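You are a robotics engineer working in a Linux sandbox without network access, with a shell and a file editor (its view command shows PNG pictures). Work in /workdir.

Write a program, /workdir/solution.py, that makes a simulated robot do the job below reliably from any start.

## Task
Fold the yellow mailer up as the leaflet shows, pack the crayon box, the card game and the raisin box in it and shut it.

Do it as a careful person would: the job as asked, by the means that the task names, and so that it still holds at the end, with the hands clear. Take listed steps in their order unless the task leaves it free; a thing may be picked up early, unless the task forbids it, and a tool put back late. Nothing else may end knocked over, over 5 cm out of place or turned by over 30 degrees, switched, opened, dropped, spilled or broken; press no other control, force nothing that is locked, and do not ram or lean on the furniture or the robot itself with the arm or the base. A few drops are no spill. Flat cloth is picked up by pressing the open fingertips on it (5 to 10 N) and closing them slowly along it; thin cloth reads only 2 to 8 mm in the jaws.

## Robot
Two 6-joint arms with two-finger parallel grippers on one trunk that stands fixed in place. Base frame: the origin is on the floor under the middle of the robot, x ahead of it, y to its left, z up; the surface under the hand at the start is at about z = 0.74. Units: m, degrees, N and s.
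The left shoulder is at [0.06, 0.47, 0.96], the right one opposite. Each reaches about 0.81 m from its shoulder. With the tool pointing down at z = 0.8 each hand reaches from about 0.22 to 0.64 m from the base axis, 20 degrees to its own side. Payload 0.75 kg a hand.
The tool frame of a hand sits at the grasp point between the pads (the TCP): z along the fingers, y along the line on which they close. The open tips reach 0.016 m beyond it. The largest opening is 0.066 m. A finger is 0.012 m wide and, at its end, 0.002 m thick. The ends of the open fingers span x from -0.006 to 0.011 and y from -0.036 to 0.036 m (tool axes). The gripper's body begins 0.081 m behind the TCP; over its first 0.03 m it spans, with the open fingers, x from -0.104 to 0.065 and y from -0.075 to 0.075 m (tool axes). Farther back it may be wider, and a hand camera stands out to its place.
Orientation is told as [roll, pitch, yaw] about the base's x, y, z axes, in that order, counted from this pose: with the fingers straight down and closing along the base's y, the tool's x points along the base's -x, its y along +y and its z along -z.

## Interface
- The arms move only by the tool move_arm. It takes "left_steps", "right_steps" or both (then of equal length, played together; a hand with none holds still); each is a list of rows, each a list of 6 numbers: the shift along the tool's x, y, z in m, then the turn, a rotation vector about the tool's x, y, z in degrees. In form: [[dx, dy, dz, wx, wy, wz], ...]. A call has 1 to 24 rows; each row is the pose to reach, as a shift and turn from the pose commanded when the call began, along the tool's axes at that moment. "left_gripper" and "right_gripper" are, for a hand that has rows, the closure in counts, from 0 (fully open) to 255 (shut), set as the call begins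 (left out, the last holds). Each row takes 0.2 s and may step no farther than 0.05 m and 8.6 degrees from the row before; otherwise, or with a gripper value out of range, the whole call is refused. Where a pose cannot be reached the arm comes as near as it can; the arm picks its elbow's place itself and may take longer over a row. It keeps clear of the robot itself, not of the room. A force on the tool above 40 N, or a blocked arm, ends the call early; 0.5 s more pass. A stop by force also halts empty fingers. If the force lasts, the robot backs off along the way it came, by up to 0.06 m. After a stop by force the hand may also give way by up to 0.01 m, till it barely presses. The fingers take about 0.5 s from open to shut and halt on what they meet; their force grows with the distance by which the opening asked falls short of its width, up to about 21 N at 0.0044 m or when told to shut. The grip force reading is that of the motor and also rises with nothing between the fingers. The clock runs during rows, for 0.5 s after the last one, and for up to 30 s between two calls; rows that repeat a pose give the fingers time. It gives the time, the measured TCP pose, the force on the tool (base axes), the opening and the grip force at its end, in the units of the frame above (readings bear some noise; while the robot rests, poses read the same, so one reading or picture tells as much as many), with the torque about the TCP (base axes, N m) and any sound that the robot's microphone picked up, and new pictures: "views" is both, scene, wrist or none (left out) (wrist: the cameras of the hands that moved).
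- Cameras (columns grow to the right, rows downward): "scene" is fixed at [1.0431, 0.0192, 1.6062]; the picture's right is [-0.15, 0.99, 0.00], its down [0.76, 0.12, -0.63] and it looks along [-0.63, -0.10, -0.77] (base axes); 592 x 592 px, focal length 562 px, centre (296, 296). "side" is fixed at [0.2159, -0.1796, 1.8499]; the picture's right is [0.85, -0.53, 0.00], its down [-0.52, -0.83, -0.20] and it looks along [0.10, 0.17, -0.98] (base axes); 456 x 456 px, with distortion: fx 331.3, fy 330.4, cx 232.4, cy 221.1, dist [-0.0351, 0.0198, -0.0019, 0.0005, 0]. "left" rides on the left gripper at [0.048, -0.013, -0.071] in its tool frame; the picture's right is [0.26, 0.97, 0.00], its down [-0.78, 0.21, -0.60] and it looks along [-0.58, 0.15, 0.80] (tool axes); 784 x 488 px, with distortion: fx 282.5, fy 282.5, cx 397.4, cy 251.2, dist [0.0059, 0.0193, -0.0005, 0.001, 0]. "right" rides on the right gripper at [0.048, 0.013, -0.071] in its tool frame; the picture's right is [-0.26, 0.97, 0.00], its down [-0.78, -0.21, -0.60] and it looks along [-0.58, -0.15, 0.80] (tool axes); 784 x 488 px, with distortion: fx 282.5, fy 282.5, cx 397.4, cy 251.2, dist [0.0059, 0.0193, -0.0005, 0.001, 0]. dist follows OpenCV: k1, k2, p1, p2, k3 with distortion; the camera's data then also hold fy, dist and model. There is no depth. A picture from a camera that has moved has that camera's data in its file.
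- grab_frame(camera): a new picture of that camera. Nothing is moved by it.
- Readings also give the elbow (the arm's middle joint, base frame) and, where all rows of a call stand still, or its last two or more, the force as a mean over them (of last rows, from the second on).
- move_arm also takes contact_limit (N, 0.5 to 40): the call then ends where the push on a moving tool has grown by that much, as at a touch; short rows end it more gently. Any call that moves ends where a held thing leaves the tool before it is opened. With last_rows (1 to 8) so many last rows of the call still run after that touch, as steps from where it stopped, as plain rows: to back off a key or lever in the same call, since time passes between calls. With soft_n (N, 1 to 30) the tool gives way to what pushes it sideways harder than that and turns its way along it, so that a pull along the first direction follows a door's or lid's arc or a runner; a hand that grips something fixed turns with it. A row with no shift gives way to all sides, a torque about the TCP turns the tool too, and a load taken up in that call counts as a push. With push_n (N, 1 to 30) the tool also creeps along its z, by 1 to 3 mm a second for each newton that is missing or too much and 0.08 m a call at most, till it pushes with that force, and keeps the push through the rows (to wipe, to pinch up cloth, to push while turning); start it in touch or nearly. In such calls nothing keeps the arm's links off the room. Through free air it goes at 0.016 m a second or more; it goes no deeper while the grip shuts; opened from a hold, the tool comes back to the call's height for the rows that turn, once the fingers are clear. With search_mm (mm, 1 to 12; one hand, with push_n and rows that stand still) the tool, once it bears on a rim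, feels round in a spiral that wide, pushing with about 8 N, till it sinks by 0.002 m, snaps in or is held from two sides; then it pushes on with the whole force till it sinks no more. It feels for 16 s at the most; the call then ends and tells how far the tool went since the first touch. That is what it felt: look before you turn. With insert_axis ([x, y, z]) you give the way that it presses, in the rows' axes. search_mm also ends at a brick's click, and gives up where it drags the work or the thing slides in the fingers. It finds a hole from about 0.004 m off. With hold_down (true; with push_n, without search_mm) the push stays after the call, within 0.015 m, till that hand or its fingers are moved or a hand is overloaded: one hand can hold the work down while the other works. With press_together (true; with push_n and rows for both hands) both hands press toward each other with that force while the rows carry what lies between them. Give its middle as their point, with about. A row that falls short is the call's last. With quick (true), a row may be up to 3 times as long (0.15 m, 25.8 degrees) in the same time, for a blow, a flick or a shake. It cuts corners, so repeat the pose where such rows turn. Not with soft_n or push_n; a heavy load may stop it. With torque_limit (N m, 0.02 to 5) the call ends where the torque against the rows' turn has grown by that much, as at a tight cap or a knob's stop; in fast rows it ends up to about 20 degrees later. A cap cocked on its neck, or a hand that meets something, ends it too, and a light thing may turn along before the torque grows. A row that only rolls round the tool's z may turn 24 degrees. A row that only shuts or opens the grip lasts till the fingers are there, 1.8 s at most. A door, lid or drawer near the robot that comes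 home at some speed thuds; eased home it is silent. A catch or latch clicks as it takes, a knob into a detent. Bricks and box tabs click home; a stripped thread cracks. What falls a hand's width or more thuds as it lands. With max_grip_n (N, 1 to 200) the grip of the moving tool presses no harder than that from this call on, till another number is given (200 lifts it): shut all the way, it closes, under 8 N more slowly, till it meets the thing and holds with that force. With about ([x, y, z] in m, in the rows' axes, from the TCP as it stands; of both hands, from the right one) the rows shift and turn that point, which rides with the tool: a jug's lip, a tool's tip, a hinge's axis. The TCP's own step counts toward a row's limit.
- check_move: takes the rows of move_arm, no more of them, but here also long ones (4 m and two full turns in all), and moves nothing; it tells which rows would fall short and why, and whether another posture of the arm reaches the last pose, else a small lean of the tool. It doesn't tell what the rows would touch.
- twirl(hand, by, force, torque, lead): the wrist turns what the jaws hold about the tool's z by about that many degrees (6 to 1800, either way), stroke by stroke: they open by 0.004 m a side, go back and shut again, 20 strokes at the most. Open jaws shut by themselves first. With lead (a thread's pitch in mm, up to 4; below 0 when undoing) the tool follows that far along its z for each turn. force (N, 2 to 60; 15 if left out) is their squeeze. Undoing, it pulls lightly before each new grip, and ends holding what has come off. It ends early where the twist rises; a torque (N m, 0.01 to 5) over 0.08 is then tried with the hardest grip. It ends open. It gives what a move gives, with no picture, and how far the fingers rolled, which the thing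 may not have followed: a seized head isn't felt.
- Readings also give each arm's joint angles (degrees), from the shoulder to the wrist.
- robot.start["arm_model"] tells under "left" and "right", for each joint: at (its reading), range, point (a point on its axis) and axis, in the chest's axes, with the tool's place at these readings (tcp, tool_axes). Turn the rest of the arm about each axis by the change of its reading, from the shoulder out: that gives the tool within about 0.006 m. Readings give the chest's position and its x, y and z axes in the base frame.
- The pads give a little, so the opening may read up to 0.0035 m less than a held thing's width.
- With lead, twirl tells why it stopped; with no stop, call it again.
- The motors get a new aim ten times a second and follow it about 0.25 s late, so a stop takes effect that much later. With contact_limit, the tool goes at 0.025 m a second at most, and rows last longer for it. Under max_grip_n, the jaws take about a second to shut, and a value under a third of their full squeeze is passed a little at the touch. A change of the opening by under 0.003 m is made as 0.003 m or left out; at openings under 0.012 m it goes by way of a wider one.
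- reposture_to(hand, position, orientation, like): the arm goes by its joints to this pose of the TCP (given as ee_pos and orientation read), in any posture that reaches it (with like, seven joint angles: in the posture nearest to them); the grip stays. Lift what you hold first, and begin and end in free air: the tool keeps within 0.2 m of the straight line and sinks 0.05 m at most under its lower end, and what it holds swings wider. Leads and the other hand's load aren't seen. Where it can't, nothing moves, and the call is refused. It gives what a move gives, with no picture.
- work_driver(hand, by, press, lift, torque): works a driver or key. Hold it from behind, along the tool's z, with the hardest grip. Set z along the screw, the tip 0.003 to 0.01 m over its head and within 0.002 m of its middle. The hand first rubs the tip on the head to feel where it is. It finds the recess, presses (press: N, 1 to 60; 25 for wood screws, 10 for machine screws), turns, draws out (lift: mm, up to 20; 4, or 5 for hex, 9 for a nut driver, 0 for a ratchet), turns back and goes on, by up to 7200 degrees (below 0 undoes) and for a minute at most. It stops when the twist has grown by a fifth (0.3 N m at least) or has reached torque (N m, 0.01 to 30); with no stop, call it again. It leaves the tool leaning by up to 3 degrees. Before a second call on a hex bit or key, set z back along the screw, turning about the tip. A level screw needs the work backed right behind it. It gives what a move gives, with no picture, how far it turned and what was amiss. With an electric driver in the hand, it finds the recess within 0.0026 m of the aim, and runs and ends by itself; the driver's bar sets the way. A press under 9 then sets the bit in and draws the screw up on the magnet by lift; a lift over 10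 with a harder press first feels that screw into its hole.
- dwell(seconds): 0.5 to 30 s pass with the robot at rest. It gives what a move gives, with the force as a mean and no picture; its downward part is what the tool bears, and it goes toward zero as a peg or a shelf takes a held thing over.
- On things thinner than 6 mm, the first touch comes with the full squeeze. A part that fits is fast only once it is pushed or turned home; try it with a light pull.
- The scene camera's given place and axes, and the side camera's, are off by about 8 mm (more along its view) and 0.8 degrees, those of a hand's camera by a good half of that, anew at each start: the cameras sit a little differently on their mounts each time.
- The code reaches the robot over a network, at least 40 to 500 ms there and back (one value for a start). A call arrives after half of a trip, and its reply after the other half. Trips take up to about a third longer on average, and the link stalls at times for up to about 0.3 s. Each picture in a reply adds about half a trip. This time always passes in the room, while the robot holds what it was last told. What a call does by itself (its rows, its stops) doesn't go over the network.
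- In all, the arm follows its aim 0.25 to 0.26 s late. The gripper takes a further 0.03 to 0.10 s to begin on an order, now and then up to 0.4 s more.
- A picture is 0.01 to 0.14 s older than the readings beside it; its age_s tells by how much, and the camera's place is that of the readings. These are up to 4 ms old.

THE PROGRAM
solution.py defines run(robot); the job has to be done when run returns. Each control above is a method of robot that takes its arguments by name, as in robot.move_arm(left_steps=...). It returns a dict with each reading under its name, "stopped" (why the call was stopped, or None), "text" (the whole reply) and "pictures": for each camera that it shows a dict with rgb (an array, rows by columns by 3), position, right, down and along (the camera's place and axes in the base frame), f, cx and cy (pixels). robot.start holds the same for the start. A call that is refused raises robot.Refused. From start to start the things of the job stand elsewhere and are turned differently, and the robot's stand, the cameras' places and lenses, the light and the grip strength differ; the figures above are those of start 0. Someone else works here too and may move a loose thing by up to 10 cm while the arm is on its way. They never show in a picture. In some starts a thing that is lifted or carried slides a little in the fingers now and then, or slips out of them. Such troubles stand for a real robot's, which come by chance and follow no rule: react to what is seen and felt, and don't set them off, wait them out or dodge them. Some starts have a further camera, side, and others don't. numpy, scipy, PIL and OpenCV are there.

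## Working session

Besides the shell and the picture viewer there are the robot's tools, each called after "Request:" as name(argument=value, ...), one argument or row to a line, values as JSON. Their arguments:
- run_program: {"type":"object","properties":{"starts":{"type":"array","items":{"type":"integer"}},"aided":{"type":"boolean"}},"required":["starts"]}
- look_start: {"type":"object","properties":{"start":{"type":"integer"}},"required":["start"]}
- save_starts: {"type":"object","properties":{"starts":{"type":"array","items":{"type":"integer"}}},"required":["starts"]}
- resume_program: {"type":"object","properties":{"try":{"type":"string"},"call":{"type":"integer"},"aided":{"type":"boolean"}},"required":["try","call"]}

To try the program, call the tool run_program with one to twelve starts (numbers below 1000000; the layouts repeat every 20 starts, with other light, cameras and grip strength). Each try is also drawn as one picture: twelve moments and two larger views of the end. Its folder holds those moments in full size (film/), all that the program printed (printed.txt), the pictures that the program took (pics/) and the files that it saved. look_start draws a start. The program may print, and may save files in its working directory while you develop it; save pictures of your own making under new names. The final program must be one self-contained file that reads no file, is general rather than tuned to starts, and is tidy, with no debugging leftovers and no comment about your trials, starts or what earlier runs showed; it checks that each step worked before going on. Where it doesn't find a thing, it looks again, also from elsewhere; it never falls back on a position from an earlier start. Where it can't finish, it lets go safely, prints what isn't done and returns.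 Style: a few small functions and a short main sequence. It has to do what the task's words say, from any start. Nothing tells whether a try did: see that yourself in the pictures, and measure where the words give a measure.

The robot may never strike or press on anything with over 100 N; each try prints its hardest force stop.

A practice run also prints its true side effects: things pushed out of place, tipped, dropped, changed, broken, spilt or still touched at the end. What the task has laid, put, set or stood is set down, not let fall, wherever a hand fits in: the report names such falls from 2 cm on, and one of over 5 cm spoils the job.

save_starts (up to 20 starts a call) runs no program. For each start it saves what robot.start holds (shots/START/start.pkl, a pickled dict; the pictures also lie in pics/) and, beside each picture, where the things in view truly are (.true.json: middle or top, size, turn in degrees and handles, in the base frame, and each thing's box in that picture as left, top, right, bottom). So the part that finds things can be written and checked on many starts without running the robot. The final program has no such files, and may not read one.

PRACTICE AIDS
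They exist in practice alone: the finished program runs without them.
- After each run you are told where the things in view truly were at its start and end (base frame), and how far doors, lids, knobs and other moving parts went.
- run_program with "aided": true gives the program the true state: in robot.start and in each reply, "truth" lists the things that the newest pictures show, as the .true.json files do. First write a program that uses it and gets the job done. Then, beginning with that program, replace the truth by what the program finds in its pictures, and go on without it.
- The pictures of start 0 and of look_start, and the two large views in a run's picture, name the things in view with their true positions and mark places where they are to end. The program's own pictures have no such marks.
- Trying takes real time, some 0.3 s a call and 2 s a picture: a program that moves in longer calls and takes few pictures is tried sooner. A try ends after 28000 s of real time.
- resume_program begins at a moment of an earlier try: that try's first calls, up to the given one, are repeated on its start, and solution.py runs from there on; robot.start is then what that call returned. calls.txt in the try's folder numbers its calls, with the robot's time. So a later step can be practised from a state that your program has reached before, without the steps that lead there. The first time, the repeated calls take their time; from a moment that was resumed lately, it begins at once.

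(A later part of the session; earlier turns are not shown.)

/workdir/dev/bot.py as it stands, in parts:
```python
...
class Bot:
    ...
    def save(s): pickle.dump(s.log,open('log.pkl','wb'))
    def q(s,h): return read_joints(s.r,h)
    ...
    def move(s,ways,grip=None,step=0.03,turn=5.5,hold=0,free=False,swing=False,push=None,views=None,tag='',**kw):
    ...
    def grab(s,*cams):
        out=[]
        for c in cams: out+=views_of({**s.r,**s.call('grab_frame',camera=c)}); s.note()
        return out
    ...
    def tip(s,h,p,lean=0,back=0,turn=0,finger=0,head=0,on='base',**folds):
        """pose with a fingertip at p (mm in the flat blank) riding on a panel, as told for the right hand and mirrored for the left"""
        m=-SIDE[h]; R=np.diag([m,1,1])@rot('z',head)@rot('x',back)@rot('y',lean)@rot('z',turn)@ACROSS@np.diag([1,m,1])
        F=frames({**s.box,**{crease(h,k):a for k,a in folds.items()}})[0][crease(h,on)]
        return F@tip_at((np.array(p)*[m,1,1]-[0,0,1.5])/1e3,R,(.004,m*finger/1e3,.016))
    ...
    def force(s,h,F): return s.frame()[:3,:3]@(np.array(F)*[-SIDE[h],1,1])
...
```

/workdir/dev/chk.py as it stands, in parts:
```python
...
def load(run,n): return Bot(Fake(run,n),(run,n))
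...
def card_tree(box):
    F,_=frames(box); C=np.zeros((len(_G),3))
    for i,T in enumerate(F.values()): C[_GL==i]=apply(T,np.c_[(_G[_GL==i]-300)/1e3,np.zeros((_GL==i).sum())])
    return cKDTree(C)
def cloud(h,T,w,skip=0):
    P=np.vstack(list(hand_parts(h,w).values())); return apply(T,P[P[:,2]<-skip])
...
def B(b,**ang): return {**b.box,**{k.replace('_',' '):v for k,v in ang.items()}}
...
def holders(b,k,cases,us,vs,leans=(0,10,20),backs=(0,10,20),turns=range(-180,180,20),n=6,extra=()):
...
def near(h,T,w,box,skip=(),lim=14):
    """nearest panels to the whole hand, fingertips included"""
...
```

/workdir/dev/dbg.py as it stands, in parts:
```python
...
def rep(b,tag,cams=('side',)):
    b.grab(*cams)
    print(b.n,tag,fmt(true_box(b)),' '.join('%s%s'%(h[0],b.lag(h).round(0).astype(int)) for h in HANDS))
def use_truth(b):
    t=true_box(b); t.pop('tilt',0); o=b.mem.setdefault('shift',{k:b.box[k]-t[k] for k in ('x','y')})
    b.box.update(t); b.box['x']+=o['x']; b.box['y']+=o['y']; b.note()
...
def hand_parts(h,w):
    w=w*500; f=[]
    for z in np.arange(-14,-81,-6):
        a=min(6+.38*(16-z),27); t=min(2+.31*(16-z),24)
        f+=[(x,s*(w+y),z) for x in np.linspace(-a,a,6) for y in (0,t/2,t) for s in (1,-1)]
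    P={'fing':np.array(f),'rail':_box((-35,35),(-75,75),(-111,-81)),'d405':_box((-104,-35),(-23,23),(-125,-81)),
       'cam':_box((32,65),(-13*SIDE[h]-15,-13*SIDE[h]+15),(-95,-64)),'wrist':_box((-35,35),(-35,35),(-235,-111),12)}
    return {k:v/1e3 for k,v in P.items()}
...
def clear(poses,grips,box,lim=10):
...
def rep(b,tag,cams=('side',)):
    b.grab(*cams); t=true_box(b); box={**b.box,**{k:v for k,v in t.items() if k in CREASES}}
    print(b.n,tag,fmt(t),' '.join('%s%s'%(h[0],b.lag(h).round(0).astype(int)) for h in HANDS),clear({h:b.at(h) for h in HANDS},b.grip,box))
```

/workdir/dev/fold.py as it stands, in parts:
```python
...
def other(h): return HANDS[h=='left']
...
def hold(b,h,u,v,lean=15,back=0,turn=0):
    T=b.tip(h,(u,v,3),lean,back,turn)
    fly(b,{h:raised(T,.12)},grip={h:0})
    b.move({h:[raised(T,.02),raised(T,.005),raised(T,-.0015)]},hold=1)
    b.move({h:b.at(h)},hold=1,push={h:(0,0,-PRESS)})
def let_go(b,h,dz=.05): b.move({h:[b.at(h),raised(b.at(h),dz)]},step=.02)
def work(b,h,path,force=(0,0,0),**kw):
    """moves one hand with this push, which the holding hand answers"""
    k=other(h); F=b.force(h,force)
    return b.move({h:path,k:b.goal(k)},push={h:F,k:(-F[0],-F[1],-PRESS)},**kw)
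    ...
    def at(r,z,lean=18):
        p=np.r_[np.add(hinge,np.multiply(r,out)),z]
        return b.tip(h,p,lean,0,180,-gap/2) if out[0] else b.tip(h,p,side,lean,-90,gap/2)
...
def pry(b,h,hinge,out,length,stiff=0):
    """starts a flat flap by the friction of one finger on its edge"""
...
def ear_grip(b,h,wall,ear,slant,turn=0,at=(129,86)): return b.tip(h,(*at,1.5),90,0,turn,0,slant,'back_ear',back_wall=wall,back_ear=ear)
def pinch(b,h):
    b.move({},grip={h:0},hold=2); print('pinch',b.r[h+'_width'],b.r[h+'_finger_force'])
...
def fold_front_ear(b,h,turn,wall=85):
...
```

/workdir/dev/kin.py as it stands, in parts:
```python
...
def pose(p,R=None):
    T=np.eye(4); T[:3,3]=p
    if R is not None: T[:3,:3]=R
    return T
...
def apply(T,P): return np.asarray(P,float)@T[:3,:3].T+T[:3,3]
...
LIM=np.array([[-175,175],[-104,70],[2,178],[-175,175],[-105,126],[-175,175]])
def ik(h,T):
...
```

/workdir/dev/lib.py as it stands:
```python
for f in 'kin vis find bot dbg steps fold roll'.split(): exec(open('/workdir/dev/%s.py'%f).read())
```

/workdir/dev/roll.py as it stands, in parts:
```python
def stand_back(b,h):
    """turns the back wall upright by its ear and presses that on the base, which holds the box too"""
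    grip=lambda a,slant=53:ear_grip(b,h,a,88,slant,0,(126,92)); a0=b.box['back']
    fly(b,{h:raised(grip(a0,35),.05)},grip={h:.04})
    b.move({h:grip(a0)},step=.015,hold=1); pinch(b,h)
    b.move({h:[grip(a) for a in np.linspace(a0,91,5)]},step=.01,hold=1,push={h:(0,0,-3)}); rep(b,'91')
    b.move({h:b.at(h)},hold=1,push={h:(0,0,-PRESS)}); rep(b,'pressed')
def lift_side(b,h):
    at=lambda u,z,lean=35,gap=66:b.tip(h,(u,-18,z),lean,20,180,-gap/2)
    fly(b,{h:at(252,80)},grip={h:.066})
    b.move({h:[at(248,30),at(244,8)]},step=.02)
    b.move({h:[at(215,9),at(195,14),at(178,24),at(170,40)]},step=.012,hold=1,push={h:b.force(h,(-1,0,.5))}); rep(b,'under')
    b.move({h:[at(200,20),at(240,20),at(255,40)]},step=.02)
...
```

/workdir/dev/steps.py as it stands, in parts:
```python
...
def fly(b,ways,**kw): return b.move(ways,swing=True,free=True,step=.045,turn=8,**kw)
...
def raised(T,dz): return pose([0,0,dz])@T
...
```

Request:
resume_program(
  try="041_start16",
  call=239,
  aided=true,
)

```text
start 16: the program crashed; ended at 712 s after 22 calls; force stops 1, the hardest at 40 N; side effects: parcel left back ear is still touched; parcel right inner is still touched; picture: runs/046_start16/film.png
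truly, at the start (base frame, m): yellow mailer middle [0.35, 0.145, 0.741], turned 146.0 degrees; crayon box middle [0.357, 0.363, 0.748], turned -25.0 degrees; yellow mailer inside top [0.348, 0.142, 0.743], turned 146.0 degrees; card game middle [0.551, -0.341, 0.749], turned -67.0 degrees; raisin box middle [0.368, -0.368, 0.749], turned 21.0 degrees; yellow mailer front wall middle [0.4, 0.219, 0.741], turned to 0.0 degrees (shut 90.0, open 0.0); yellow mailer left lid wing middle [0.344, -0.064, 0.741], turned to 0.0 degrees (shut 90.0, open 0.0); yellow mailer right front ear middle [0.299, 0.284, 0.741], turned to -0.0 degrees (shut 90.0, open 0.0); yellow mailer right outer wall middle [0.241, 0.218, 0.741], turned to -0.0 degrees (shut 90.0, open 0.0); yellow mailer left front ear middle [0.499, 0.151, 0.741], turned to -0.0 degrees (shut 90.0, open 0.0); yellow mailer back wall middle [0.301, 0.071, 0.741], turned to -0.0 degrees (shut 90.0, open 0.0); yellow mailer tuck flap middle [0.206, -0.072, 0.741], turned to -0.0 degrees (shut 90.0, open 0.0); yellow mailer left outer wall middle [0.459, 0.072, 0.741], turned to -0.0 degrees (shut 90.0, open 0.0); yellow mailer right wall top middle [0.211, 0.238, 0.741], turned to -0.0 degrees (shut 90.0, open 0.0); yellow mailer lid middle [0.252, -0.002, 0.741], turned to -0.0 degrees (shut 90.0, open 0.0); yellow mailer right back ear middle [0.202, 0.139, 0.741], turned to 0.0 degrees (shut 90.0, open 0.0)
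truly, at the end (base frame, m): yellow mailer middle [0.424, 0.058, 0.741], turned -89.0 degrees; crayon box middle [0.357, 0.363, 0.748], turned -25.0 degrees; yellow mailer inside top [0.428, 0.058, 0.743], turned -89.0 degrees; card game middle [0.551, -0.341, 0.749], turned -67.0 degrees; raisin box middle [0.368, -0.368, 0.749], turned 21.0 degrees; yellow mailer left back ear middle [0.453, 0.147, 0.772], turned to 103.4 degrees (shut 90.0, open 0.0); yellow mailer right wall top middle [0.428, -0.087, 0.792], turned to 13.9 degrees (shut 90.0, open 0.0); yellow mailer right inner wall middle [0.428, -0.088, 0.826], turned to 31.7 degrees (shut 90.0, open 0.0); yellow mailer left outer wall middle [0.421, 0.189, 0.742], turned to 0.6 degrees (shut 90.0, open 0.0); yellow mailer right outer wall middle [0.427, -0.063, 0.765], turned to 46.4 degrees (shut 90.0, open 0.0); yellow mailer left front ear middle [0.36, 0.176, 0.772], turned to -1.0 degrees (shut 90.0, open 0.0); yellow mailer left lid wing middle [0.473, 0.17, 0.862], turned to 0.0 degrees (shut 90.0, open 0.0); yellow mailer right front ear middle [0.391, -0.039, 0.776], turned to 87.5 degrees (shut 90.0, open 0.0); yellow mailer left wall top middle [0.42, 0.224, 0.742], turned to 1.2 degrees (shut 90.0, open 0.0); yellow mailer back wall middle [0.479, 0.059, 0.774], turned to 92.4 degrees (shut 90.0, open 0.0); yellow mailer right back ear middle [0.457, -0.037, 0.772], turned to 88.5 degrees (shut 90.0, open 0.0)
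truly, parts that move: yellow mailer front wall turns from 90 (shut) to 0 (open) degrees: 0 at the start, 0 to 82 on the way, 82 at the end; yellow mailer left lid wing turns from 90 (shut) to 0 (open) degrees: 0 at the start, 0 to 0 on the way, 0 at the end; yellow mailer right front ear turns from 90 (shut) to 0 (open) degrees: -0 at the start, -0 to 87.5 on the way, 87.5 at the end; yellow mailer right outer wall turns from 90 (shut) to 0 (open) degrees: -0 at the start, -0.2 to 58.4 on the way, 46.4 at the end; yellow mailer left front ear turns from 90 (shut) to 0 (open) degrees: -0 at the start, -1.1 to -0 on the way, -1 at the end; yellow mailer back wall turns from 90 (shut) to 0 (open) degrees: -0 at the start, -0 to 92.4 on the way, 92.4 at the end; yellow mailer tuck flap turns from 90 (shut) to 0 (open) degrees: -0 at the start, -0 to -0 on the way, -0 at the end; yellow mailer left outer wall turns from 90 (shut) to 0 (open) degrees: -0 at the start, -0 to 2.7 on the way, 0.6 at the end
243 under back=92 LFE=-1 LBE=91 LO=2 RFE=88 RBE=86 RO=16 RT=12 RI=25 | 401 4 -84 t2 l[ 1 -1 -1] r[ 4  1 -1] r.fing~RI:1
246 start front=82 back=92 LFE=-1 LBE=91 LO=2 RT=4 RI=14 | 401 4 -84 t2 l[ 1 -1 -1] r[ 1 -1 -2] 
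248 under back=92 LFE=-1 LBE=91 RFE=88 RBE=87 RO=17 RT=17 RI=37 | 405 8 -82 t0 l[ 3 -1 -1] r[0 0 1] 
250 35 back=92 LFE=-1 LBE=91 RFE=88 RBE=88 RO=40 RT=13 RI=28 | 405 8 -83 t0 l[ 3 -1 -1] r[-1  0  3] 
252 70 LFE=-1 LBE=91 LO=2 RFE=88 RBE=88 RO=58 RT=7 RI=16 | 406 8 -82 t3 l[ 4  0 -2] r[17  7 -2] r.fing~RI:1
254 90 LFE=-1 LBE=91 LO=3 RFE=88 RBE=88 RO=58 RT=7 RI=16 | 413 14 -81 t3 l[10  6 -2] r[30 15 -6] r.fing~RI:1
256 over back=92 LFE=-1 LBE=95 LO=2 LT=1 RFE=88 RBE=88 RO=58 RT=6 RI=15 | 418 30 -84 t3 l[22 17 -1] r[30 15 -5] l.cam~LW:8 r.fing~RI:1
258 top back=92 LFE=-1 LBE=97 LO=1 LT=1 RFE=88 RBE=88 RO=58 RT=7 RI=16 | 419 36 -85 t0 l[25 20 -2] r[35 18 -6] l.cam~LW:4 r.fing~RI:1 r.cam~RI:3
260 16 back=92 LFE=-1 LBE=98 LO=1 LT=1 RFE=88 RBE=88 RO=57 RT=7 RI=17 | 417 38 -86 t0 l[26 20 -2] r[47 20 -9] l.cam~LW:4 r.rail~RI:1 r.d405~RW:9 r.cam~RI:2
TEXT 261 stopped in row 6 (right hand): the force on the tool passed its limit at 40 N (the readings are from after the stop); the commanded pose is now the measured one []
Traceback (most recent call last):
  File "solution.py", line 526, in run
    lift_side(b,h); roll(b,h)
                    ~~~~^^^^^
  File "solution.py", line 520, in roll
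    go([at(73,33,0,28)],(0,0,-2),turn=3); rep(b,'0')
    ~~^^^^^^^^^^^^^^^^^^^^^^^^^^^^^^^^^^
  File "solution.py", line 511, in <lambda>
    go=lambda way,F,**kw:b.move({h:way},hold=1,push={h:b.force(h,F)},**kw)
                         ~~~~~~^^^^^^^^^^^^^^^^^^^^^^^^^^^^^^^^^^^^^^^^^^^
  File "solution.py", line 286, in move
    s.note(tag); raise Trouble('a move was stopped: %s'%r['stopped'])
                 ^^^^^^^^^^^^^^^^^^^^^^^^^^^^^^^^^^^^^^^^^^^^^^^^^^^^
<run_path>.Trouble: a move was stopped: stopped in row 6 (right hand): the force on the tool passed its limit at 40 N (the readings are from after the stop); the commanded pose is now the measured one
```

```bash
cd /workdir/dev
cat > t.py <<'E'
exec(open('chk.py').read())
b=load('041_start16',227)
for yaw in (-85,):
  b.box['yaw']=yaw
  for h in ('right','left'):
    k=other(h); at=lambda u,z,lean=32,gap=0:b.tip(h,(u,-18,z),lean,20,180,gap/2)
    base=dict(back=41) if h=='right' else dict(back=88,front=88,right_outer=90,right_top=90,right_inner=90,left_front_ear=88)
    X=lambda o,t,i:B(b,**base,**{h+'_outer':o,h+'_top':t,h+'_inner':i})
    cases=[(X(90,10,20),at(100,82),0),(X(90,35,25),at(83,81,32,28),.028),(X(90,70,30),at(76,65,32,28),.028)]
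    if h=='left': cases+=[(X(90,90,45),at(74,52,16,28),.028),(X(90,90,60),at(73,33,0,28),.028)]
    print(h); holders(b,k,cases,(-10,10,30,50),(-20,0,20),(0,10,20),(0,10,20),n=6)
  print('stand')
  cases=[(B(b,back=a,right_outer=48,right_top=45,right_inner=22),ear_grip(b,'left',a,88,53,0,(126,92)),.04*(a<45)) for a in (41,65,92)]
  holders(b,'right',cases,(30,50,70,90),(-20,0,20),(0,10,20),(0,10,20),n=8)
E
time python3 t.py
```

```text
right
(50, 0, 10, 0, 80) [136.  34.  inf] [ -49.   45.   80.   -8.   47. -148.]
(50, 0, 0, 0, 80) [138.  32.  inf] [ -51.   50.   69.    0.   61. -156.]
(50, 0, 20, 0, 80) [134.  31.  inf] [ -46.   42.   89.  -22.   35. -134.]
(10, 0, 20, 0, 0) [111.  30.  inf] [-49.  47.  79. -18.  39. 138.]
(50, 0, 10, 0, 20) [109.  29.  inf] [-49.  45.  80.  -8.  47. 151.]
(50, 0, 10, 10, -40) [106.  28.  inf] [-53.  43.  86.   5.  38.  80.]
left
(50, 0, 0, 20, 100) [110.  11.  10.] [ 57.  46.  82. -23.  42. 148.]
(30, 0, 20, 20, 120) [117.  11.   8.] [ 52.  42.  93.  -0.  17. 104.]
(30, -20, 20, 10, 120) [113.  11.   7.] [51. 42. 90. 15. 28. 92.]
(50, -20, 0, 10, 80) [112.   8.   7.] [ 55.  46.  79. -10.  49. 157.]
(30, -20, 20, 10, 100) [112.   7.  10.] [ 51.  42.  90.  15.  27. 112.]
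(30, -20, 20, 20, 100) [92.  6.  9.] [ 54.  40.  97.  -4.  15. 129.]
stand
(70, 0, 0, 10, 0) [102.   4.   7.] [  53.   46.   79.  -10.   49. -126.]
(50, -20, 10, 0, 0) [102.   3.   8.] [  50.   46.   79.    9.   48. -141.]
(70, -20, 0, 0, 0) [102.   3.   7.] [  51.   47.   75.    0.   58. -134.]
(70, -20, 0, 10, 0) [82.  3.  8.] [  55.   44.   83.  -10.   47. -124.]
(50, -20, 10, 20, 120) [94.  3. 14.] [ 56.  40.  94. -19.  27. 125.]
(50, -20, 10, 10, 0) [82.  3.  8.] [  53.   42.   87.   -1.   36. -132.]
(50, 0, 10, 10, 0) [102.   3.   8.] [  51.   44.   83.   -0.   39. -134.]
(50, -20, 10, 20, 100) [91.  3. 16.] [ 56.  40.  94. -20.  27. 145.]
real	0m24.255s
user	0m24.307s
sys	0m0.072s
```

```bash
cd /workdir/dev; python3 - <<'E'
s=open('roll.py').read()
s=s[:s.index('def lift_side(')]+'''def wall_pose(b,h): return lambda u,z,lean=32,gap=0:b.tip(h,(u,-18,z),lean,20,180,gap/2)
def lift_side(b,h):
    at=lambda u,z,lean=35,gap=66:b.tip(h,(u,-18,z),lean,20,180,-gap/2)
    fly(b,{h:at(252,80)},grip={h:.066})
    b.move({h:[at(248,30),at(244,8)]},step=.02)
    b.move({h:[at(215,9),at(195,14),at(178,24),at(170,40),at(160,55)]},step=.012,hold=1,push={h:b.force(h,(-1,0,.5))}); rep(b,'under')
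    b.move({h:[at(200,20),at(240,20),at(255,40)]},step=.02)
def raise_side(b,h):
    at=wall_pose(b,h); go=lambda way,F,**kw:work(b,h,way,F,hold=1,**kw)
    fly(b,{h:at(245,45)},grip={h:0}); rep(b,'start')
    go([at(232,20),at(205,22),at(180,26)],(-.7,0,0),step=.012); rep(b,'under')
    go([at(170,34),at(157,50)],(-1.2,0,.5),step=.008); rep(b,'35')
    go([at(140,65),at(118,77)],(-1.3,0,0),step=.008); rep(b,'70')
    go([at(100,82)],(-1.3,0,0),step=.008); rep(b,'90')
    go([at(83,81,32,28)],(-1.5,0,-1),grip={h:.028},step=.006); rep(b,'over')
    go([at(79,73,32,28),at(76,65,32,28)],(-1.5,0,-2),step=.006); rep(b,'top')
def tuck_side(b,h):
    at=wall_pose(b,h); go=lambda way,F,**kw:b.move({h:way},hold=1,push={h:b.force(h,F)},**kw)
    fly(b,{h:at(175,115,32,28)},grip={h:.028}); rep(b,'start')
    go([at(160,85,32,28),at(120,84,32,28)],(-.7,0,0),step=.012); rep(b,'70')
    go([at(83,81,32,28)],(-1.3,0,-.5),step=.008); rep(b,'over')
    go([at(79,73,32,28),at(76,65,32,28)],(-1.5,0,-2),step=.006); rep(b,'top')
    go([at(74,52,16,28)],(-.5,0,-2),turn=2); rep(b,'16')
    go([at(73,33,0,28)],(0,0,-2),turn=3); rep(b,'0')
    r=b.move({h:at(90.5,33,0,9)},grip={h:0},step=.004,hold=3); print([l for l in r['text'].split('\\n') if 'ound' in l or 'click' in l],b.r[h+'_width']); rep(b,'shut')
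    b.move({},grip={h:.03},hold=2); rep(b,'open')
'''
open('roll.py','w').write(s)
E
cat > e1.py <<'E'
def run(robot):
    b=Bot(robot,('041_start16',221)); h,k='right','left'
    try:
        use_truth(b); let_go(b,h,.05); lift_side(b,h); use_truth(b); raise_side(b,h)
        at=wall_pose(b,h); work(b,h,[at(83,85,32,28),at(120,95,32,28),at(175,100,32,28),at(200,130,32,28)],step=.015); rep(b,'rest'); use_truth(b)
        let_go(b,k,.12); stand_back(b,k); use_truth(b)
        tuck_side(b,h)
        b.grab('scene','right','left')
    finally: b.save()
E
./mk e1.py
```

```text
(no output)
```

Request:
resume_program(
  try="041_start16",
  call=221,
  aided=true,
)

```text
start 16: the program ran to its end; ended at 714 s after 50 calls; force stops 0; side effects: parcel left back ear is still touched; parcel right inner is still touched; picture: runs/047_start16/film.png
truly, at the start (base frame, m): yellow mailer middle [0.35, 0.145, 0.741], turned 146.0 degrees; crayon box middle [0.357, 0.363, 0.748], turned -25.0 degrees; yellow mailer inside top [0.348, 0.142, 0.743], turned 146.0 degrees; card game middle [0.551, -0.341, 0.749], turned -67.0 degrees; raisin box middle [0.368, -0.368, 0.749], turned 21.0 degrees; yellow mailer front wall middle [0.4, 0.219, 0.741], turned to 0.0 degrees (shut 90.0, open 0.0); yellow mailer left lid wing middle [0.344, -0.064, 0.741], turned to 0.0 degrees (shut 90.0, open 0.0); yellow mailer right front ear middle [0.299, 0.284, 0.741], turned to -0.0 degrees (shut 90.0, open 0.0); yellow mailer right outer wall middle [0.241, 0.218, 0.741], turned to -0.0 degrees (shut 90.0, open 0.0); yellow mailer left front ear middle [0.499, 0.151, 0.741], turned to -0.0 degrees (shut 90.0, open 0.0); yellow mailer back wall middle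 [0.301, 0.071, 0.741], turned to -0.0 degrees (shut 90.0, open 0.0); yellow mailer tuck flap middle [0.206, -0.072, 0.741], turned to -0.0 degrees (shut 90.0, open 0.0); yellow mailer left outer wall middle [0.459, 0.072, 0.741], turned to -0.0 degrees (shut 90.0, open 0.0); yellow mailer right wall top middle [0.211, 0.238, 0.741], turned to -0.0 degrees (shut 90.0, open 0.0); yellow mailer lid middle [0.252, -0.002, 0.741], turned to -0.0 degrees (shut 90.0, open 0.0); yellow mailer right back ear middle [0.202, 0.139, 0.741], turned to 0.0 degrees (shut 90.0, open 0.0)
truly, at the end (base frame, m): yellow mailer middle [0.405, 0.005, 0.742], turned -82.0 degrees; crayon box middle [0.357, 0.363, 0.748], turned -25.0 degrees; yellow mailer inside top [0.409, 0.005, 0.744], turned -82.0 degrees; card game middle [0.551, -0.341, 0.749], turned -67.0 degrees; raisin box middle [0.368, -0.368, 0.749], turned 21.0 degrees; yellow mailer right front ear middle [0.383, -0.094, 0.778], turned to 89.4 degrees (shut 90.0, open 0.0); yellow mailer left back ear middle [0.421, 0.104, 0.772], turned to 88.5 degrees (shut 90.0, open 0.0); yellow mailer right inner wall middle [0.417, -0.078, 0.781], turned to 100.3 degrees (shut 90.0, open 0.0); yellow mailer right outer wall middle [0.42, -0.093, 0.776], turned to 89.1 degrees (shut 90.0, open 0.0); yellow mailer right wall top middle [0.419, -0.09, 0.81], turned to 63.3 degrees (shut 90.0, open 0.0); yellow mailer left outer wall middle [0.386, 0.134, 0.742], turned to 0.6 degrees (shut 90.0, open 0.0); yellow mailer left front ear middle [0.327, 0.115, 0.772], turned to -1.0 degrees (shut 90.0, open 0.0); yellow mailer left wall top middle [0.38, 0.17, 0.742], turned to 0.2 degrees (shut 90.0, open 0.0); yellow mailer left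 lid wing middle [0.443, 0.124, 0.861], turned to 0.0 degrees (shut 90.0, open 0.0); yellow mailer front wall middle [0.345, -0.004, 0.774], turned to 82.0 degrees (shut 90.0, open 0.0); yellow mailer back wall middle [0.46, 0.013, 0.775], turned to 91.3 degrees (shut 90.0, open 0.0)
truly, parts that move: yellow mailer front wall turns from 90 (shut) to 0 (open) degrees: 0 at the start, 0 to 85.4 on the way, 82 at the end; yellow mailer left lid wing turns from 90 (shut) to 0 (open) degrees: 0 at the start, 0 to 0 on the way, 0 at the end; yellow mailer right front ear turns from 90 (shut) to 0 (open) degrees: -0 at the start, -1.6 to 150.9 on the way, 89.4 at the end; yellow mailer right outer wall turns from 90 (shut) to 0 (open) degrees: -0 at the start, -0 to 93.3 on the way, 89.1 at the end; yellow mailer left front ear turns from 90 (shut) to 0 (open) degrees: -0 at the start, -1.1 to -0 on the way, -1 at the end; yellow mailer back wall turns from 90 (shut) to 0 (open) degrees: -0 at the start, -0 to 92.4 on the way, 91.3 at the end; yellow mailer tuck flap turns from 90 (shut) to 0 (open) degrees: -0 at the start, -0 to -0 on the way, -0 at the end; yellow mailer left outer wall turns from 90 (shut) to 0 (open) degrees: -0 at the start, -0 to 2.3 on the way, 0.6 at the end
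226 under front=82 back=41 LFE=-1 LBE=89 RFE=88 RBE=86 RO=37 RT=9 RI=20 | 402 4 -84 t0 l[ 5 -1  0] r[ 3  1 -1] 
229 start front=82 back=41 LFE=-1 LBE=89 RBE=86 RO=14 RT=4 RI=14 | 402 4 -84 t0 l[ 5 -1  0] r[ 1 -1 -2] 
231 under front=82 back=41 LFE=-1 LBE=89 RFE=88 RBE=86 RO=31 RT=9 RI=23 | 402 4 -84 t0 l[ 5 -1  0] r[-1 -1  1] 
233 35 front=82 back=41 LFE=-1 LBE=89 RFE=88 RBE=86 RO=46 RT=9 RI=22 | 402 4 -84 t0 l[ 5 -1  0] r[-3 -1  2] 
235 70 front=82 back=41 LFE=-1 LBE=89 RFE=88 RBE=86 RO=78 RT=6 RI=15 | 402 4 -84 t0 l[ 5 -1  0] r[-2 -3  1] 
237 90 front=82 back=41 LFE=-1 LBE=89 RFE=90 RBE=90 RO=90 RT=6 RI=15 | 402 4 -84 t0 l[ 5 -1  0] r[-2 -2  1] 
239 over front=82 back=41 LFE=-1 LBE=89 RFE=115 RBE=95 RO=93 RT=26 RI=32 | 402 4 -84 t0 l[ 5 -1  0] r[-3 -3  2] 
241 top front=82 back=40 LFE=-1 LBE=89 RFE=117 RBE=98 RO=93 RT=68 RI=32 | 402 4 -84 t0 l[5 0 0] r[-2 -3  3] 
243 rest front=81 back=40 LFE=-1 LBE=89 RFE=90 RBE=89 RO=50 RT=34 RI=15 | 402 4 -84 t0 l[ 5 -1  0] r[ 0 -1 -1] 
pinch 0.0017 32.8
250 91 front=81 back=90 LFE=-1 LBE=87 LO=1 RT=33 RI=15 | 403 0 -84 t0 l[-2 -2  2] r[-1 -2  0] 
252 pressed front=81 back=92 LFE=-1 LBE=88 LO=2 RT=33 RI=15 | 402 1 -83 t2 l[ 1 -2 -1] r[-1 -2  0] 
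254 start back=92 LFE=-1 LBE=88 LO=2 RW=-1 RO=49 RT=33 RI=15 | 402 1 -83 t2 l[ 1 -3 -1] r[ 0 -1 -2] 
256 70 LFE=-1 LBE=88 LO=2 RFE=90 RBE=89 RW=-2 RO=68 RT=34 RI=15 | 402 1 -83 t2 l[ 1 -3 -2] r[0 0 2] 
258 over LFE=-1 LBE=88 LO=1 RFE=90 RBE=89 RW=-6 RO=86 RT=46 RI=18 | 404 3 -82 t0 l[ 2 -3 -2] r[8 5 0] 
260 top LFE=-1 LBE=87 LO=1 RFE=91 RBE=90 RW=-2 RO=90 RT=70 RI=30 | 404 3 -82 t0 l[ 2 -2 -1] r[5 6 5] 
262 16 LFE=-1 LBE=87 LO=1 RFE=92 RBE=90 RW=-1 RO=90 RT=70 RI=61 | 404 3 -82 t0 l[ 2 -2 -1] r[-1  1  4] 
264 0 front=81 LFE=-1 LBE=87 LO=1 RFE=92 RBE=90 RO=90 RT=71 RI=84 | 404 3 -82 t0 l[ 2 -2 -1] r[-1 -5 -1] r.fing~RO:2 r.d405~lid:4
[] 0.0083
266 shut front=82 LFE=-1 LBE=89 RFE=90 RBE=90 RO=90 RT=68 RI=112 | 405 5 -82 t1 l[ 4 -1 -1] r[-3 -4  0] r.fing~RI:1 r.d405~RW:2
268 open front=82 LFE=-1 LBE=88 RFE=90 RBE=90 RO=89 RT=63 RI=100 | 405 5 -82 t1 l[ 4 -1 -1] r[-2 -2  1] r.d405~RW:2
```

```bash
cd /workdir/dev; cat > e1.py <<'E'
def snd(r): return [l for l in r['text'].split('\n') if 'ound' in l or 'click' in l]
def run(robot):
    b=Bot(robot,('047_start16',266)); h,k='right','left'
    try:
        use_truth(b); at=wall_pose(b,h)
        r=b.move({h:at(90.5,28,0,9)},step=.002,hold=2,push={h:(0,0,-12)}); print(snd(r),b.r[h+'_width'],b.r[h+'_contact_force']); rep(b,'drag')
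        b.move({h:at(90.5,33,0,9)},grip={h:.012},step=.004,hold=2); rep(b,'loose')
        r=b.move({h:at(90.5,33,0,9)},grip={h:0},hold=6,max_grip_n=8); print(snd(r),b.r[h+'_width']); rep(b,'light')
        r=b.move({h:at(90.5,26,0,9)},step=.002,hold=2,push={h:(0,0,-6)}); print(snd(r),b.r[h+'_width'],b.r[h+'_contact_force']); rep(b,'drag')
        b.grab('scene','right','left')
    finally: b.save()
E
./mk e1.py
```

```text
(no output)
```

Request:
resume_program(
  try="047_start16",
  call=266,
  aided=true,
)

```text
start 16: the program ran to its end; ended at 721 s after 11 calls; force stops 0; side effects: parcel left back ear is still touched; parcel right side is still touched; parcel right inner is still touched; picture: runs/048_start16/film.png
truly, at the start (base frame, m): yellow mailer middle [0.35, 0.145, 0.741], turned 146.0 degrees; crayon box middle [0.357, 0.363, 0.748], turned -25.0 degrees; yellow mailer inside top [0.348, 0.142, 0.743], turned 146.0 degrees; card game middle [0.551, -0.341, 0.749], turned -67.0 degrees; raisin box middle [0.368, -0.368, 0.749], turned 21.0 degrees; yellow mailer front wall middle [0.4, 0.219, 0.741], turned to 0.0 degrees (shut 90.0, open 0.0); yellow mailer left lid wing middle [0.344, -0.064, 0.741], turned to 0.0 degrees (shut 90.0, open 0.0); yellow mailer right front ear middle [0.299, 0.284, 0.741], turned to -0.0 degrees (shut 90.0, open 0.0); yellow mailer right outer wall middle [0.241, 0.218, 0.741], turned to -0.0 degrees (shut 90.0, open 0.0); yellow mailer left front ear middle [0.499, 0.151, 0.741], turned to -0.0 degrees (shut 90.0, open 0.0); yellow mailer back wall middle [0.301, 0.071, 0.741], turned to -0.0 degrees (shut 90.0, open 0.0); yellow mailer tuck flap middle [0.206, -0.072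, 0.741], turned to -0.0 degrees (shut 90.0, open 0.0); yellow mailer left outer wall middle [0.459, 0.072, 0.741], turned to -0.0 degrees (shut 90.0, open 0.0); yellow mailer right wall top middle [0.211, 0.238, 0.741], turned to -0.0 degrees (shut 90.0, open 0.0); yellow mailer lid middle [0.252, -0.002, 0.741], turned to -0.0 degrees (shut 90.0, open 0.0); yellow mailer right back ear middle [0.202, 0.139, 0.741], turned to 0.0 degrees (shut 90.0, open 0.0)
truly, at the end (base frame, m): yellow mailer middle [0.405, 0.005, 0.741], turned -81.0 degrees; crayon box middle [0.357, 0.363, 0.748], turned -25.0 degrees; yellow mailer inside top [0.409, 0.005, 0.743], turned -81.0 degrees; card game middle [0.551, -0.341, 0.749], turned -67.0 degrees; raisin box middle [0.368, -0.368, 0.749], turned 21.0 degrees; yellow mailer right front ear middle [0.384, -0.095, 0.776], turned to 89.7 degrees (shut 90.0, open 0.0); yellow mailer left back ear middle [0.421, 0.104, 0.772], turned to 87.4 degrees (shut 90.0, open 0.0); yellow mailer right inner wall middle [0.419, -0.086, 0.777], turned to 113.8 degrees (shut 90.0, open 0.0); yellow mailer right outer wall middle [0.42, -0.093, 0.774], turned to 90.2 degrees (shut 90.0, open 0.0); yellow mailer right wall top middle [0.419, -0.089, 0.808], turned to 66.1 degrees (shut 90.0, open 0.0); yellow mailer left outer wall middle [0.386, 0.134, 0.742], turned to 0.8 degrees (shut 90.0, open 0.0); yellow mailer right back ear middle [0.45, -0.085, 0.772], turned to 89.7 degrees (shut 90.0, open 0.0); yellow mailer left front ear middle [0.327, 0.114, 0.772], turned to -1.0 degrees (shut 90.0, open 0.0); yellow mailer left wall top middle [0.38, 0.17, 0.742], turned to 0.2 degrees (shut 90.0, open 0.0); yellow mailer left lid wing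 middle [0.443, 0.123, 0.862], turned to 0.0 degrees (shut 90.0, open 0.0); yellow mailer front wall middle [0.345, -0.005, 0.773], turned to 82.1 degrees (shut 90.0, open 0.0)
truly, parts that move: yellow mailer front wall turns from 90 (shut) to 0 (open) degrees: 0 at the start, 0 to 82.1 on the way, 82.1 at the end; yellow mailer left lid wing turns from 90 (shut) to 0 (open) degrees: 0 at the start, 0 to 0 on the way, 0 at the end; yellow mailer right front ear turns from 90 (shut) to 0 (open) degrees: -0 at the start, -0 to 116.8 on the way, 89.7 at the end; yellow mailer right outer wall turns from 90 (shut) to 0 (open) degrees: -0 at the start, -0 to 93.3 on the way, 90.2 at the end; yellow mailer left front ear turns from 90 (shut) to 0 (open) degrees: -0 at the start, -1.1 to -0 on the way, -1 at the end; yellow mailer back wall turns from 90 (shut) to 0 (open) degrees: -0 at the start, -0 to 92.4 on the way, 91.3 at the end; yellow mailer tuck flap turns from 90 (shut) to 0 (open) degrees: -0 at the start, -0 to -0 on the way, -0 at the end; yellow mailer left outer wall turns from 90 (shut) to 0 (open) degrees: -0 at the start, -0 to 2.3 on the way, 0.8 at the end
[] 0.0083 [-4.3, -4.7, 24.8]
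268 drag front=82 LFE=-1 LBE=88 RFE=90 RBE=90 RO=90 RT=68 RI=112 | 404 5 -82 t0 l[ 4 -1 -1] r[ 0 -9  3] r.fing~RFE:1 r.d405~RW:5
270 loose front=82 LFE=-1 LBE=89 LO=1 RFE=90 RBE=90 RO=90 RT=66 RI=111 | 405 5 -82 t1 l[ 4 -1 -1] r[ 0 -8 -3] r.fing~RI:3 r.d405~RW:5
[] 0.0083
272 light front=82 LFE=-1 LBE=89 LO=1 RFE=90 RBE=90 RO=90 RT=66 RI=114 | 405 5 -82 t1 l[ 4 -1 -1] r[ 1 -8 -3] r.fing~RFE:2 r.d405~RW:5
[] 0.0083 [-4.5, -4.4, 12.3]
274 drag front=82 LFE=-1 LBE=87 LO=1 RFE=90 RBE=90 RO=90 RT=66 RI=114 | 405 5 -81 t0 l[ 4 -1 -1] r[ 1 -7 -1] r.fing~RI:2 r.d405~RW:5
```

```bash
cd /workdir/dev
cat > t.py <<'E'
exec(open('chk.py').read())
b=load('047_start16',266); use_truth(b)
X=B(b,back=90,front=82,right_outer=90,right_top=68,right_inner=112)
C=card_tree(X); P0=np.vstack(list(hand_parts('left',0).values())); P0=P0[P0[:,2]<-.02][::2]
for name,TR in (('now',b.at('right')),('fwd',b.tip('right',(95,-30,40),0,28,180)),('t0',b.tip('right',(95,-28,40),0,25,0))):
    O=cKDTree(cloud('right',TR,.009)); res=[]
    for v in (25,35,45):
     for lean in (30,40,50,60,70):
      for back in (0,10,20,30):
       for head in (-20,0,20):
        for turn in range(-180,180,30):
            H=b.tip('left',(-93,v,70),lean,back,turn,0,head); q=ik('left',H)
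            if q is None or (q<LIM[:,0]+8).any() or (q>LIM[:,1]-8).any(): continue
            P=apply(H,P0); s=np.array((C.query(P,distance_upper_bound=.04)[0].min()*1e3,O.query(P,distance_upper_bound=.06)[0].min()*1e3))
            res.append((min(s[0],s[1]-8),(v,lean,back,turn,head),s.round(),q.round()))
    res.sort(key=lambda x:-x[0]); print(name,near('right',TR,.009,X,('RO','RT','RI')))
    for r in res[:6]: print(*r[1:])
E
time python3 t.py
```

```text
now [ 54  35  95 -23  39  62] room 121 fing~front:6 d405~lid:13 fing~RFE:3 d405~RW:13
(45, 70, 0, 90, 0) [ 2. 17.] [ -43.   57.   74. -110.   39.  -49.]
(25, 70, 0, 90, 0) [ 2. 17.] [ -45.   55.   78. -115.   39.  -45.]
(25, 60, 30, -30, 20) [ 2. 18.] [ -45.   54.   75.  -98.   37. -146.]
(45, 70, 30, 150, 0) [ 2. 13.] [ -46.   55.   80. -134.   35.   59.]
(25, 70, 0, -90, 0) [ 2. 15.] [ -45.   54.   78. -114.   38.  134.]
(25, 70, 10, -90, 0) [ 2. 15.] [ -46.   53.   80. -121.   36.  150.]
fwd [ 57  33 101 -40  34  81] room 105 fing~front:3 tips~RFE:3
(45, 60, 0, 90, 0) [ 2. 13.] [-44.  54.  71. -88.  32. -71.]
(45, 70, 0, 90, 0) [ 2. 22.] [ -43.   57.   74. -110.   39.  -49.]
(45, 50, 0, 90, 0) [ 2. 12.] [-46.  54.  65. -60.  32. -99.]
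(25, 50, 10, 30, 20) [ 2. 11.] [ -45.   56.   61.  -60.   42. -139.]
(45, 40, 0, 90, 0) [ 2. 12.] [ -47.   56.   55.  -35.   40. -124.]
(25, 70, 0, 90, 0) [ 2. 17.] [ -45.   55.   78. -115.   39.  -45.]
t0 [  57   33  100  -34   35 -105] room 63 fing~front:0 tips~RFE:3
(45, 60, 0, 90, 0) [ 2. 14.] [-44.  54.  71. -88.  32. -71.]
(45, 70, 0, 90, 0) [ 2. 21.] [ -43.   57.   74. -110.   39.  -49.]
(45, 50, 0, 90, 0) [ 2. 12.] [-46.  54.  65. -60.  32. -99.]
(25, 50, 10, 30, 20) [ 2. 12.] [ -45.   56.   61.  -60.   42. -139.]
(45, 40, 0, 90, 0) [ 2. 13.] [ -47.   56.   55.  -35.   40. -124.]
(45, 30, 0, 90, 0) [ 2. 14.] [ -49.   61.   40.  -20.   55. -139.]
real	0m11.971s
user	0m12.039s
sys	0m0.056s
```

```bash
cd /workdir/dev; python3 - <<'E'
s=open('roll.py').read()
s=s[:s.index('def stand_back(')]+'''def stand_walls(b,h):
    """one hand turns the back wall upright by its ear; the other pinches both of its own ears, which holds both walls and the box"""
    k=other(h); grip=lambda a,slant=53:ear_grip(b,h,a,88,slant,0,(119,99)); a0=b.box['back']
    fly(b,{h:raised(grip(a0,35),.05)},grip={h:.04})
    b.move({h:grip(a0)},step=.015,hold=1); pinch(b,h)
    b.move({h:[grip(a) for a in np.linspace(a0,90,5)]},step=.01,hold=1,push={h:(0,0,-3)}); rep(b,'90')
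    b.move({h:grip(83)},step=.01,hold=1,push={h:(0,0,-2)}); rep(b,'83'); use_truth(b)
    at=lambda z:b.tip(k,(94.8,6,z),0,15,0)
    fly(b,{k:at(24)@pose([0,0,-.07])},grip={k:.04}); b.move({k:at(24)},step=.015,hold=1); rep(b,'around')
    pinch(b,k); b.move({},grip={h:.03},hold=2); b.move({h:b.at(h)@pose([0,0,-.06])}); rep(b,'both')
    for z in (21,18,15): b.move({k:at(z)},step=.002,hold=1,push={k:(0,0,-8)}); print(b.r[k+'_contact_force']); rep(b,'down%d'%z,('side','scene'))
'''+s[s.index('def wall_pose('):]
open('roll.py','w').write(s)
E
cat > e1.py <<'E'
def run(robot):
    b=Bot(robot,('041_start16',227)); h,k='right','left'
    try:
        use_truth(b); hold(b,h,35,20,22,0,100); fold_front_ear(b,k,90); rep(b,'ear'); use_truth(b)
        pry(b,k,(166.7,0),(1,0),66); rep(b,'rest'); let_go(b,h,.12); let_go(b,k,.05); rep(b,'free'); use_truth(b)
        stand_walls(b,h)
    finally: b.save()
E
./mk e1.py
cat > t.py <<'E'
exec(open('chk.py').read())
b=load('041_start16',227); use_truth(b); h,k='right','left'
for a in (41,60,83,90):
    X=B(b,back=a,left_front_ear=88); T=ear_grip(b,h,a,88,53,0,(119,99)); print(a,near(h,T,.003,X,('RBE',)))
TL=b.tip(k,(94.8,6,24),0,15,0); X=B(b,back=83,left_front_ear=88)
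print(near(k,TL,.04,X),clear({h:T,k:TL},{h:0,k:.04},X))
E
python3 t.py
```

```text
41 [  40   68   25    8   96 -146] room 76 
60 [  45   46   68   -4   60 -140] room 173 
83 [  53   37   93  -39   35 -104] room 107 
90 [ 56  37  98 -57  33 -85] room 92 fing~RFE:5
[-54  38  90  18  45 109] room 87  
```

Request:
resume_program(
  try="041_start16",
  call=227,
  aided=true,
)

```text
start 16: the program ran to its end; ended at 762 s after 52 calls; force stops 0; side effects: parcel left back ear is still touched; picture: runs/049_start16/film.png
truly, at the start (base frame, m): yellow mailer middle [0.35, 0.145, 0.741], turned 146.0 degrees; crayon box middle [0.357, 0.363, 0.748], turned -25.0 degrees; yellow mailer inside top [0.348, 0.142, 0.743], turned 146.0 degrees; card game middle [0.551, -0.341, 0.749], turned -67.0 degrees; raisin box middle [0.368, -0.368, 0.749], turned 21.0 degrees; yellow mailer front wall middle [0.4, 0.219, 0.741], turned to 0.0 degrees (shut 90.0, open 0.0); yellow mailer left lid wing middle [0.344, -0.064, 0.741], turned to 0.0 degrees (shut 90.0, open 0.0); yellow mailer right front ear middle [0.299, 0.284, 0.741], turned to -0.0 degrees (shut 90.0, open 0.0); yellow mailer right outer wall middle [0.241, 0.218, 0.741], turned to -0.0 degrees (shut 90.0, open 0.0); yellow mailer left front ear middle [0.499, 0.151, 0.741], turned to -0.0 degrees (shut 90.0, open 0.0); yellow mailer back wall middle [0.301, 0.071, 0.741], turned to -0.0 degrees (shut 90.0, open 0.0); yellow mailer tuck flap middle [0.206, -0.072, 0.741], turned to -0.0 degrees (shut 90.0, open 0.0); yellow mailer left outer wall middle [0.459, 0.072, 0.741], turned to -0.0 degrees (shut 90.0, open 0.0); yellow mailer right wall top middle [0.211, 0.238,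 0.741], turned to -0.0 degrees (shut 90.0, open 0.0); yellow mailer lid middle [0.252, -0.002, 0.741], turned to -0.0 degrees (shut 90.0, open 0.0); yellow mailer right back ear middle [0.202, 0.139, 0.741], turned to 0.0 degrees (shut 90.0, open 0.0)
truly, at the end (base frame, m): yellow mailer middle [0.4, 0.002, 0.741], turned -86.0 degrees; crayon box middle [0.357, 0.363, 0.748], turned -25.0 degrees; yellow mailer inside top [0.404, 0.003, 0.743], turned -86.0 degrees; card game middle [0.551, -0.341, 0.749], turned -67.0 degrees; raisin box middle [0.368, -0.368, 0.749], turned 21.0 degrees; yellow mailer left front ear middle [0.358, 0.095, 0.776], turned to 89.1 degrees (shut 90.0, open 0.0); yellow mailer left back ear middle [0.424, 0.1, 0.772], turned to 88.8 degrees (shut 90.0, open 0.0); yellow mailer left outer wall middle [0.391, 0.133, 0.741], turned to 0.0 degrees (shut 90.0, open 0.0); yellow mailer right lid wing middle [0.46, -0.105, 0.862], turned to 0.0 degrees (shut 90.0, open 0.0); yellow mailer right front ear middle [0.371, -0.096, 0.776], turned to 87.5 degrees (shut 90.0, open 0.0); yellow mailer left wall top middle [0.389, 0.169, 0.742], turned to 2.1 degrees (shut 90.0, open 0.0); yellow mailer right back ear middle [0.437, -0.091, 0.772], turned to 87.5 degrees (shut 90.0, open 0.0); yellow mailer left inner wall middle [0.386, 0.203, 0.749], turned to 11.0 degrees (shut 90.0, open 0.0); yellow mailer left lid wing middle [0.444, 0.117, 0.862], turned to 0.0 degrees (shut 90.0, open 0.0); yellow mailer right outer wall middle [0.41, -0.128, 0.742], turned to 0.6 degrees (shut 90.0, open 0.0); yellow mailer front wall middle [0.34, -0.002, 0.773], turned to 82.1 degrees (shut 90.0, open 0.0)
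truly, parts that move: yellow mailer front wall turns from 90 (shut) to 0 (open) degrees: 0 at the start, 0 to 84 on the way, 82.1 at the end; yellow mailer left lid wing turns from 90 (shut) to 0 (open) degrees: 0 at the start, 0 to 0 on the way, 0 at the end; yellow mailer right front ear turns from 90 (shut) to 0 (open) degrees: -0 at the start, -0 to 87.5 on the way, 87.5 at the end; yellow mailer right outer wall turns from 90 (shut) to 0 (open) degrees: -0 at the start, -0 to 0.8 on the way, 0.6 at the end; yellow mailer left front ear turns from 90 (shut) to 0 (open) degrees: -0 at the start, -1.1 to 152 on the way, 89.1 at the end; yellow mailer back wall turns from 90 (shut) to 0 (open) degrees: -0 at the start, -0 to 89.4 on the way, 83 at the end; yellow mailer tuck flap turns from 90 (shut) to 0 (open) degrees: -0 at the start, -0 to -0 on the way, 0 at the end; yellow mailer left outer wall turns from 90 (shut) to 0 (open) degrees: -0 at the start, -0 to -0 on the way, 0 at the end
end 152
pinch 0.0017 32.9
236   twisted front=84 back=41 LFE=152 LBE=89 RFE=88 RBE=86 RT=2 | 400 3 -84 t0 l[-2 -1  1] r[ 1 -1 -1] hands:16
239   88 front=84 back=41 LFE=89 LBE=89 RFE=88 RBE=86 RT=2 | 400 3 -85 t0 l[-2 -1  1] r[ 1 -1 -1] 
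242 ear front=82 back=41 LFE=89 LBE=89 RFE=88 RBE=86 RT=2 | 400 3 -85 t0 l[0 0 1] r[ 1 -1 -1] 
248   24 front=82 back=41 LFE=89 LBE=89 LT=12 LI=12 RFE=88 RBE=86 RT=2 | 400 3 -85 t0 l[ 2  1 -1] r[ 1 -1  0] 
250   pried front=82 back=41 LFE=89 LBE=89 LT=17 LI=33 RFE=88 RBE=86 RT=2 | 400 3 -85 t0 l[0 1 2] r[ 1 -1  0] 
252 rest front=82 back=41 LFE=89 LBE=89 LT=2 LI=11 RFE=88 RBE=86 RT=2 | 400 3 -85 t0 l[-2  1  0] r[ 1 -1 -1] 
255 free front=82 back=41 LFE=89 LBE=89 LT=2 LI=11 RFE=88 RBE=86 | 399 1 -85 t0 l[0 1 0] r[-1  0 -1] 
pinch 0.0017 33.1
261 90 back=89 LT=2 LI=11 RFE=88 RBE=89 RO=1 RT=2 RI=12 | 401 3 -85 t0 l[0 1 1] r[-1  0  1] 
263 83 back=83 LT=2 LI=11 RFE=88 RBE=88 RO=1 RT=2 RI=12 | 401 3 -86 t0 l[0 1 1] r[ 0 -1  1] 
266 around back=83 LFE=89 LBE=89 LT=2 RFE=88 RBE=88 RO=1 RT=2 | 401 3 -86 t0 l[-1  1  1] r[ 0 -1  1] 
pinch 0.002 33.2
270 both back=83 LFE=90 LBE=91 LT=2 LI=11 RFE=88 RBE=88 | 401 2 -86 t0 l[-1  1  2] r[-2  0  1] l.fing~LFE:1
[1.8, -0.6, 9.1]
273 down21 front=82 LFE=90 LBE=89 LT=2 LI=11 RFE=88 RBE=88 | 400 2 -86 t0 l[ 0 -2 -1] r[-1 -1  0] l.fing~LFE:1
[1.2, 1.7, 12.7]
276 down18 front=82 LFE=89 LBE=89 LT=2 LI=11 RFE=88 RBE=88 | 400 2 -86 t0 l[ 1 -3 -1] r[-1 -1  0] l.fing~LFE:1
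[0.2, -0.6, 19.3]
279 down15 front=82 LFE=89 LBE=89 LT=2 LI=11 RFE=88 RBE=88 | 400 2 -86 t0 l[ 1 -3  2] r[-1 -1  0] l.fing~LFE:1
```

```bash
cd /workdir/runs/049_start16; ls pics film; cp film/11* /workdir/v/a.png
```

```text
film:
00_652s.png
01_709s.png
02_709s.png
03_751s.png
04_751s.png
05_759s.png
06_759s.png
07_761s.png
08_761s.png
09_762s.png
10_762s.png
11_762s.png

pics:
279_right.json
279_right.png
288_side.json
288_side.png
292_side.json
292_side.png
295_side.json
295_side.png
301_side.json
301_side.png
303_side.json
303_side.png
305_side.json
305_side.png
308_side.json
308_side.png
314_side.json
314_side.png
316_side.json
316_side.png
320_side.json
320_side.png
324_side.json
324_side.png
326_side.json
326_side.png
327_scene.json
327_scene.png
329_side.json
329_side.png
330_scene.json
330_scene.png
332_side.json
332_side.png
333_scene.json
333_scene.png
```

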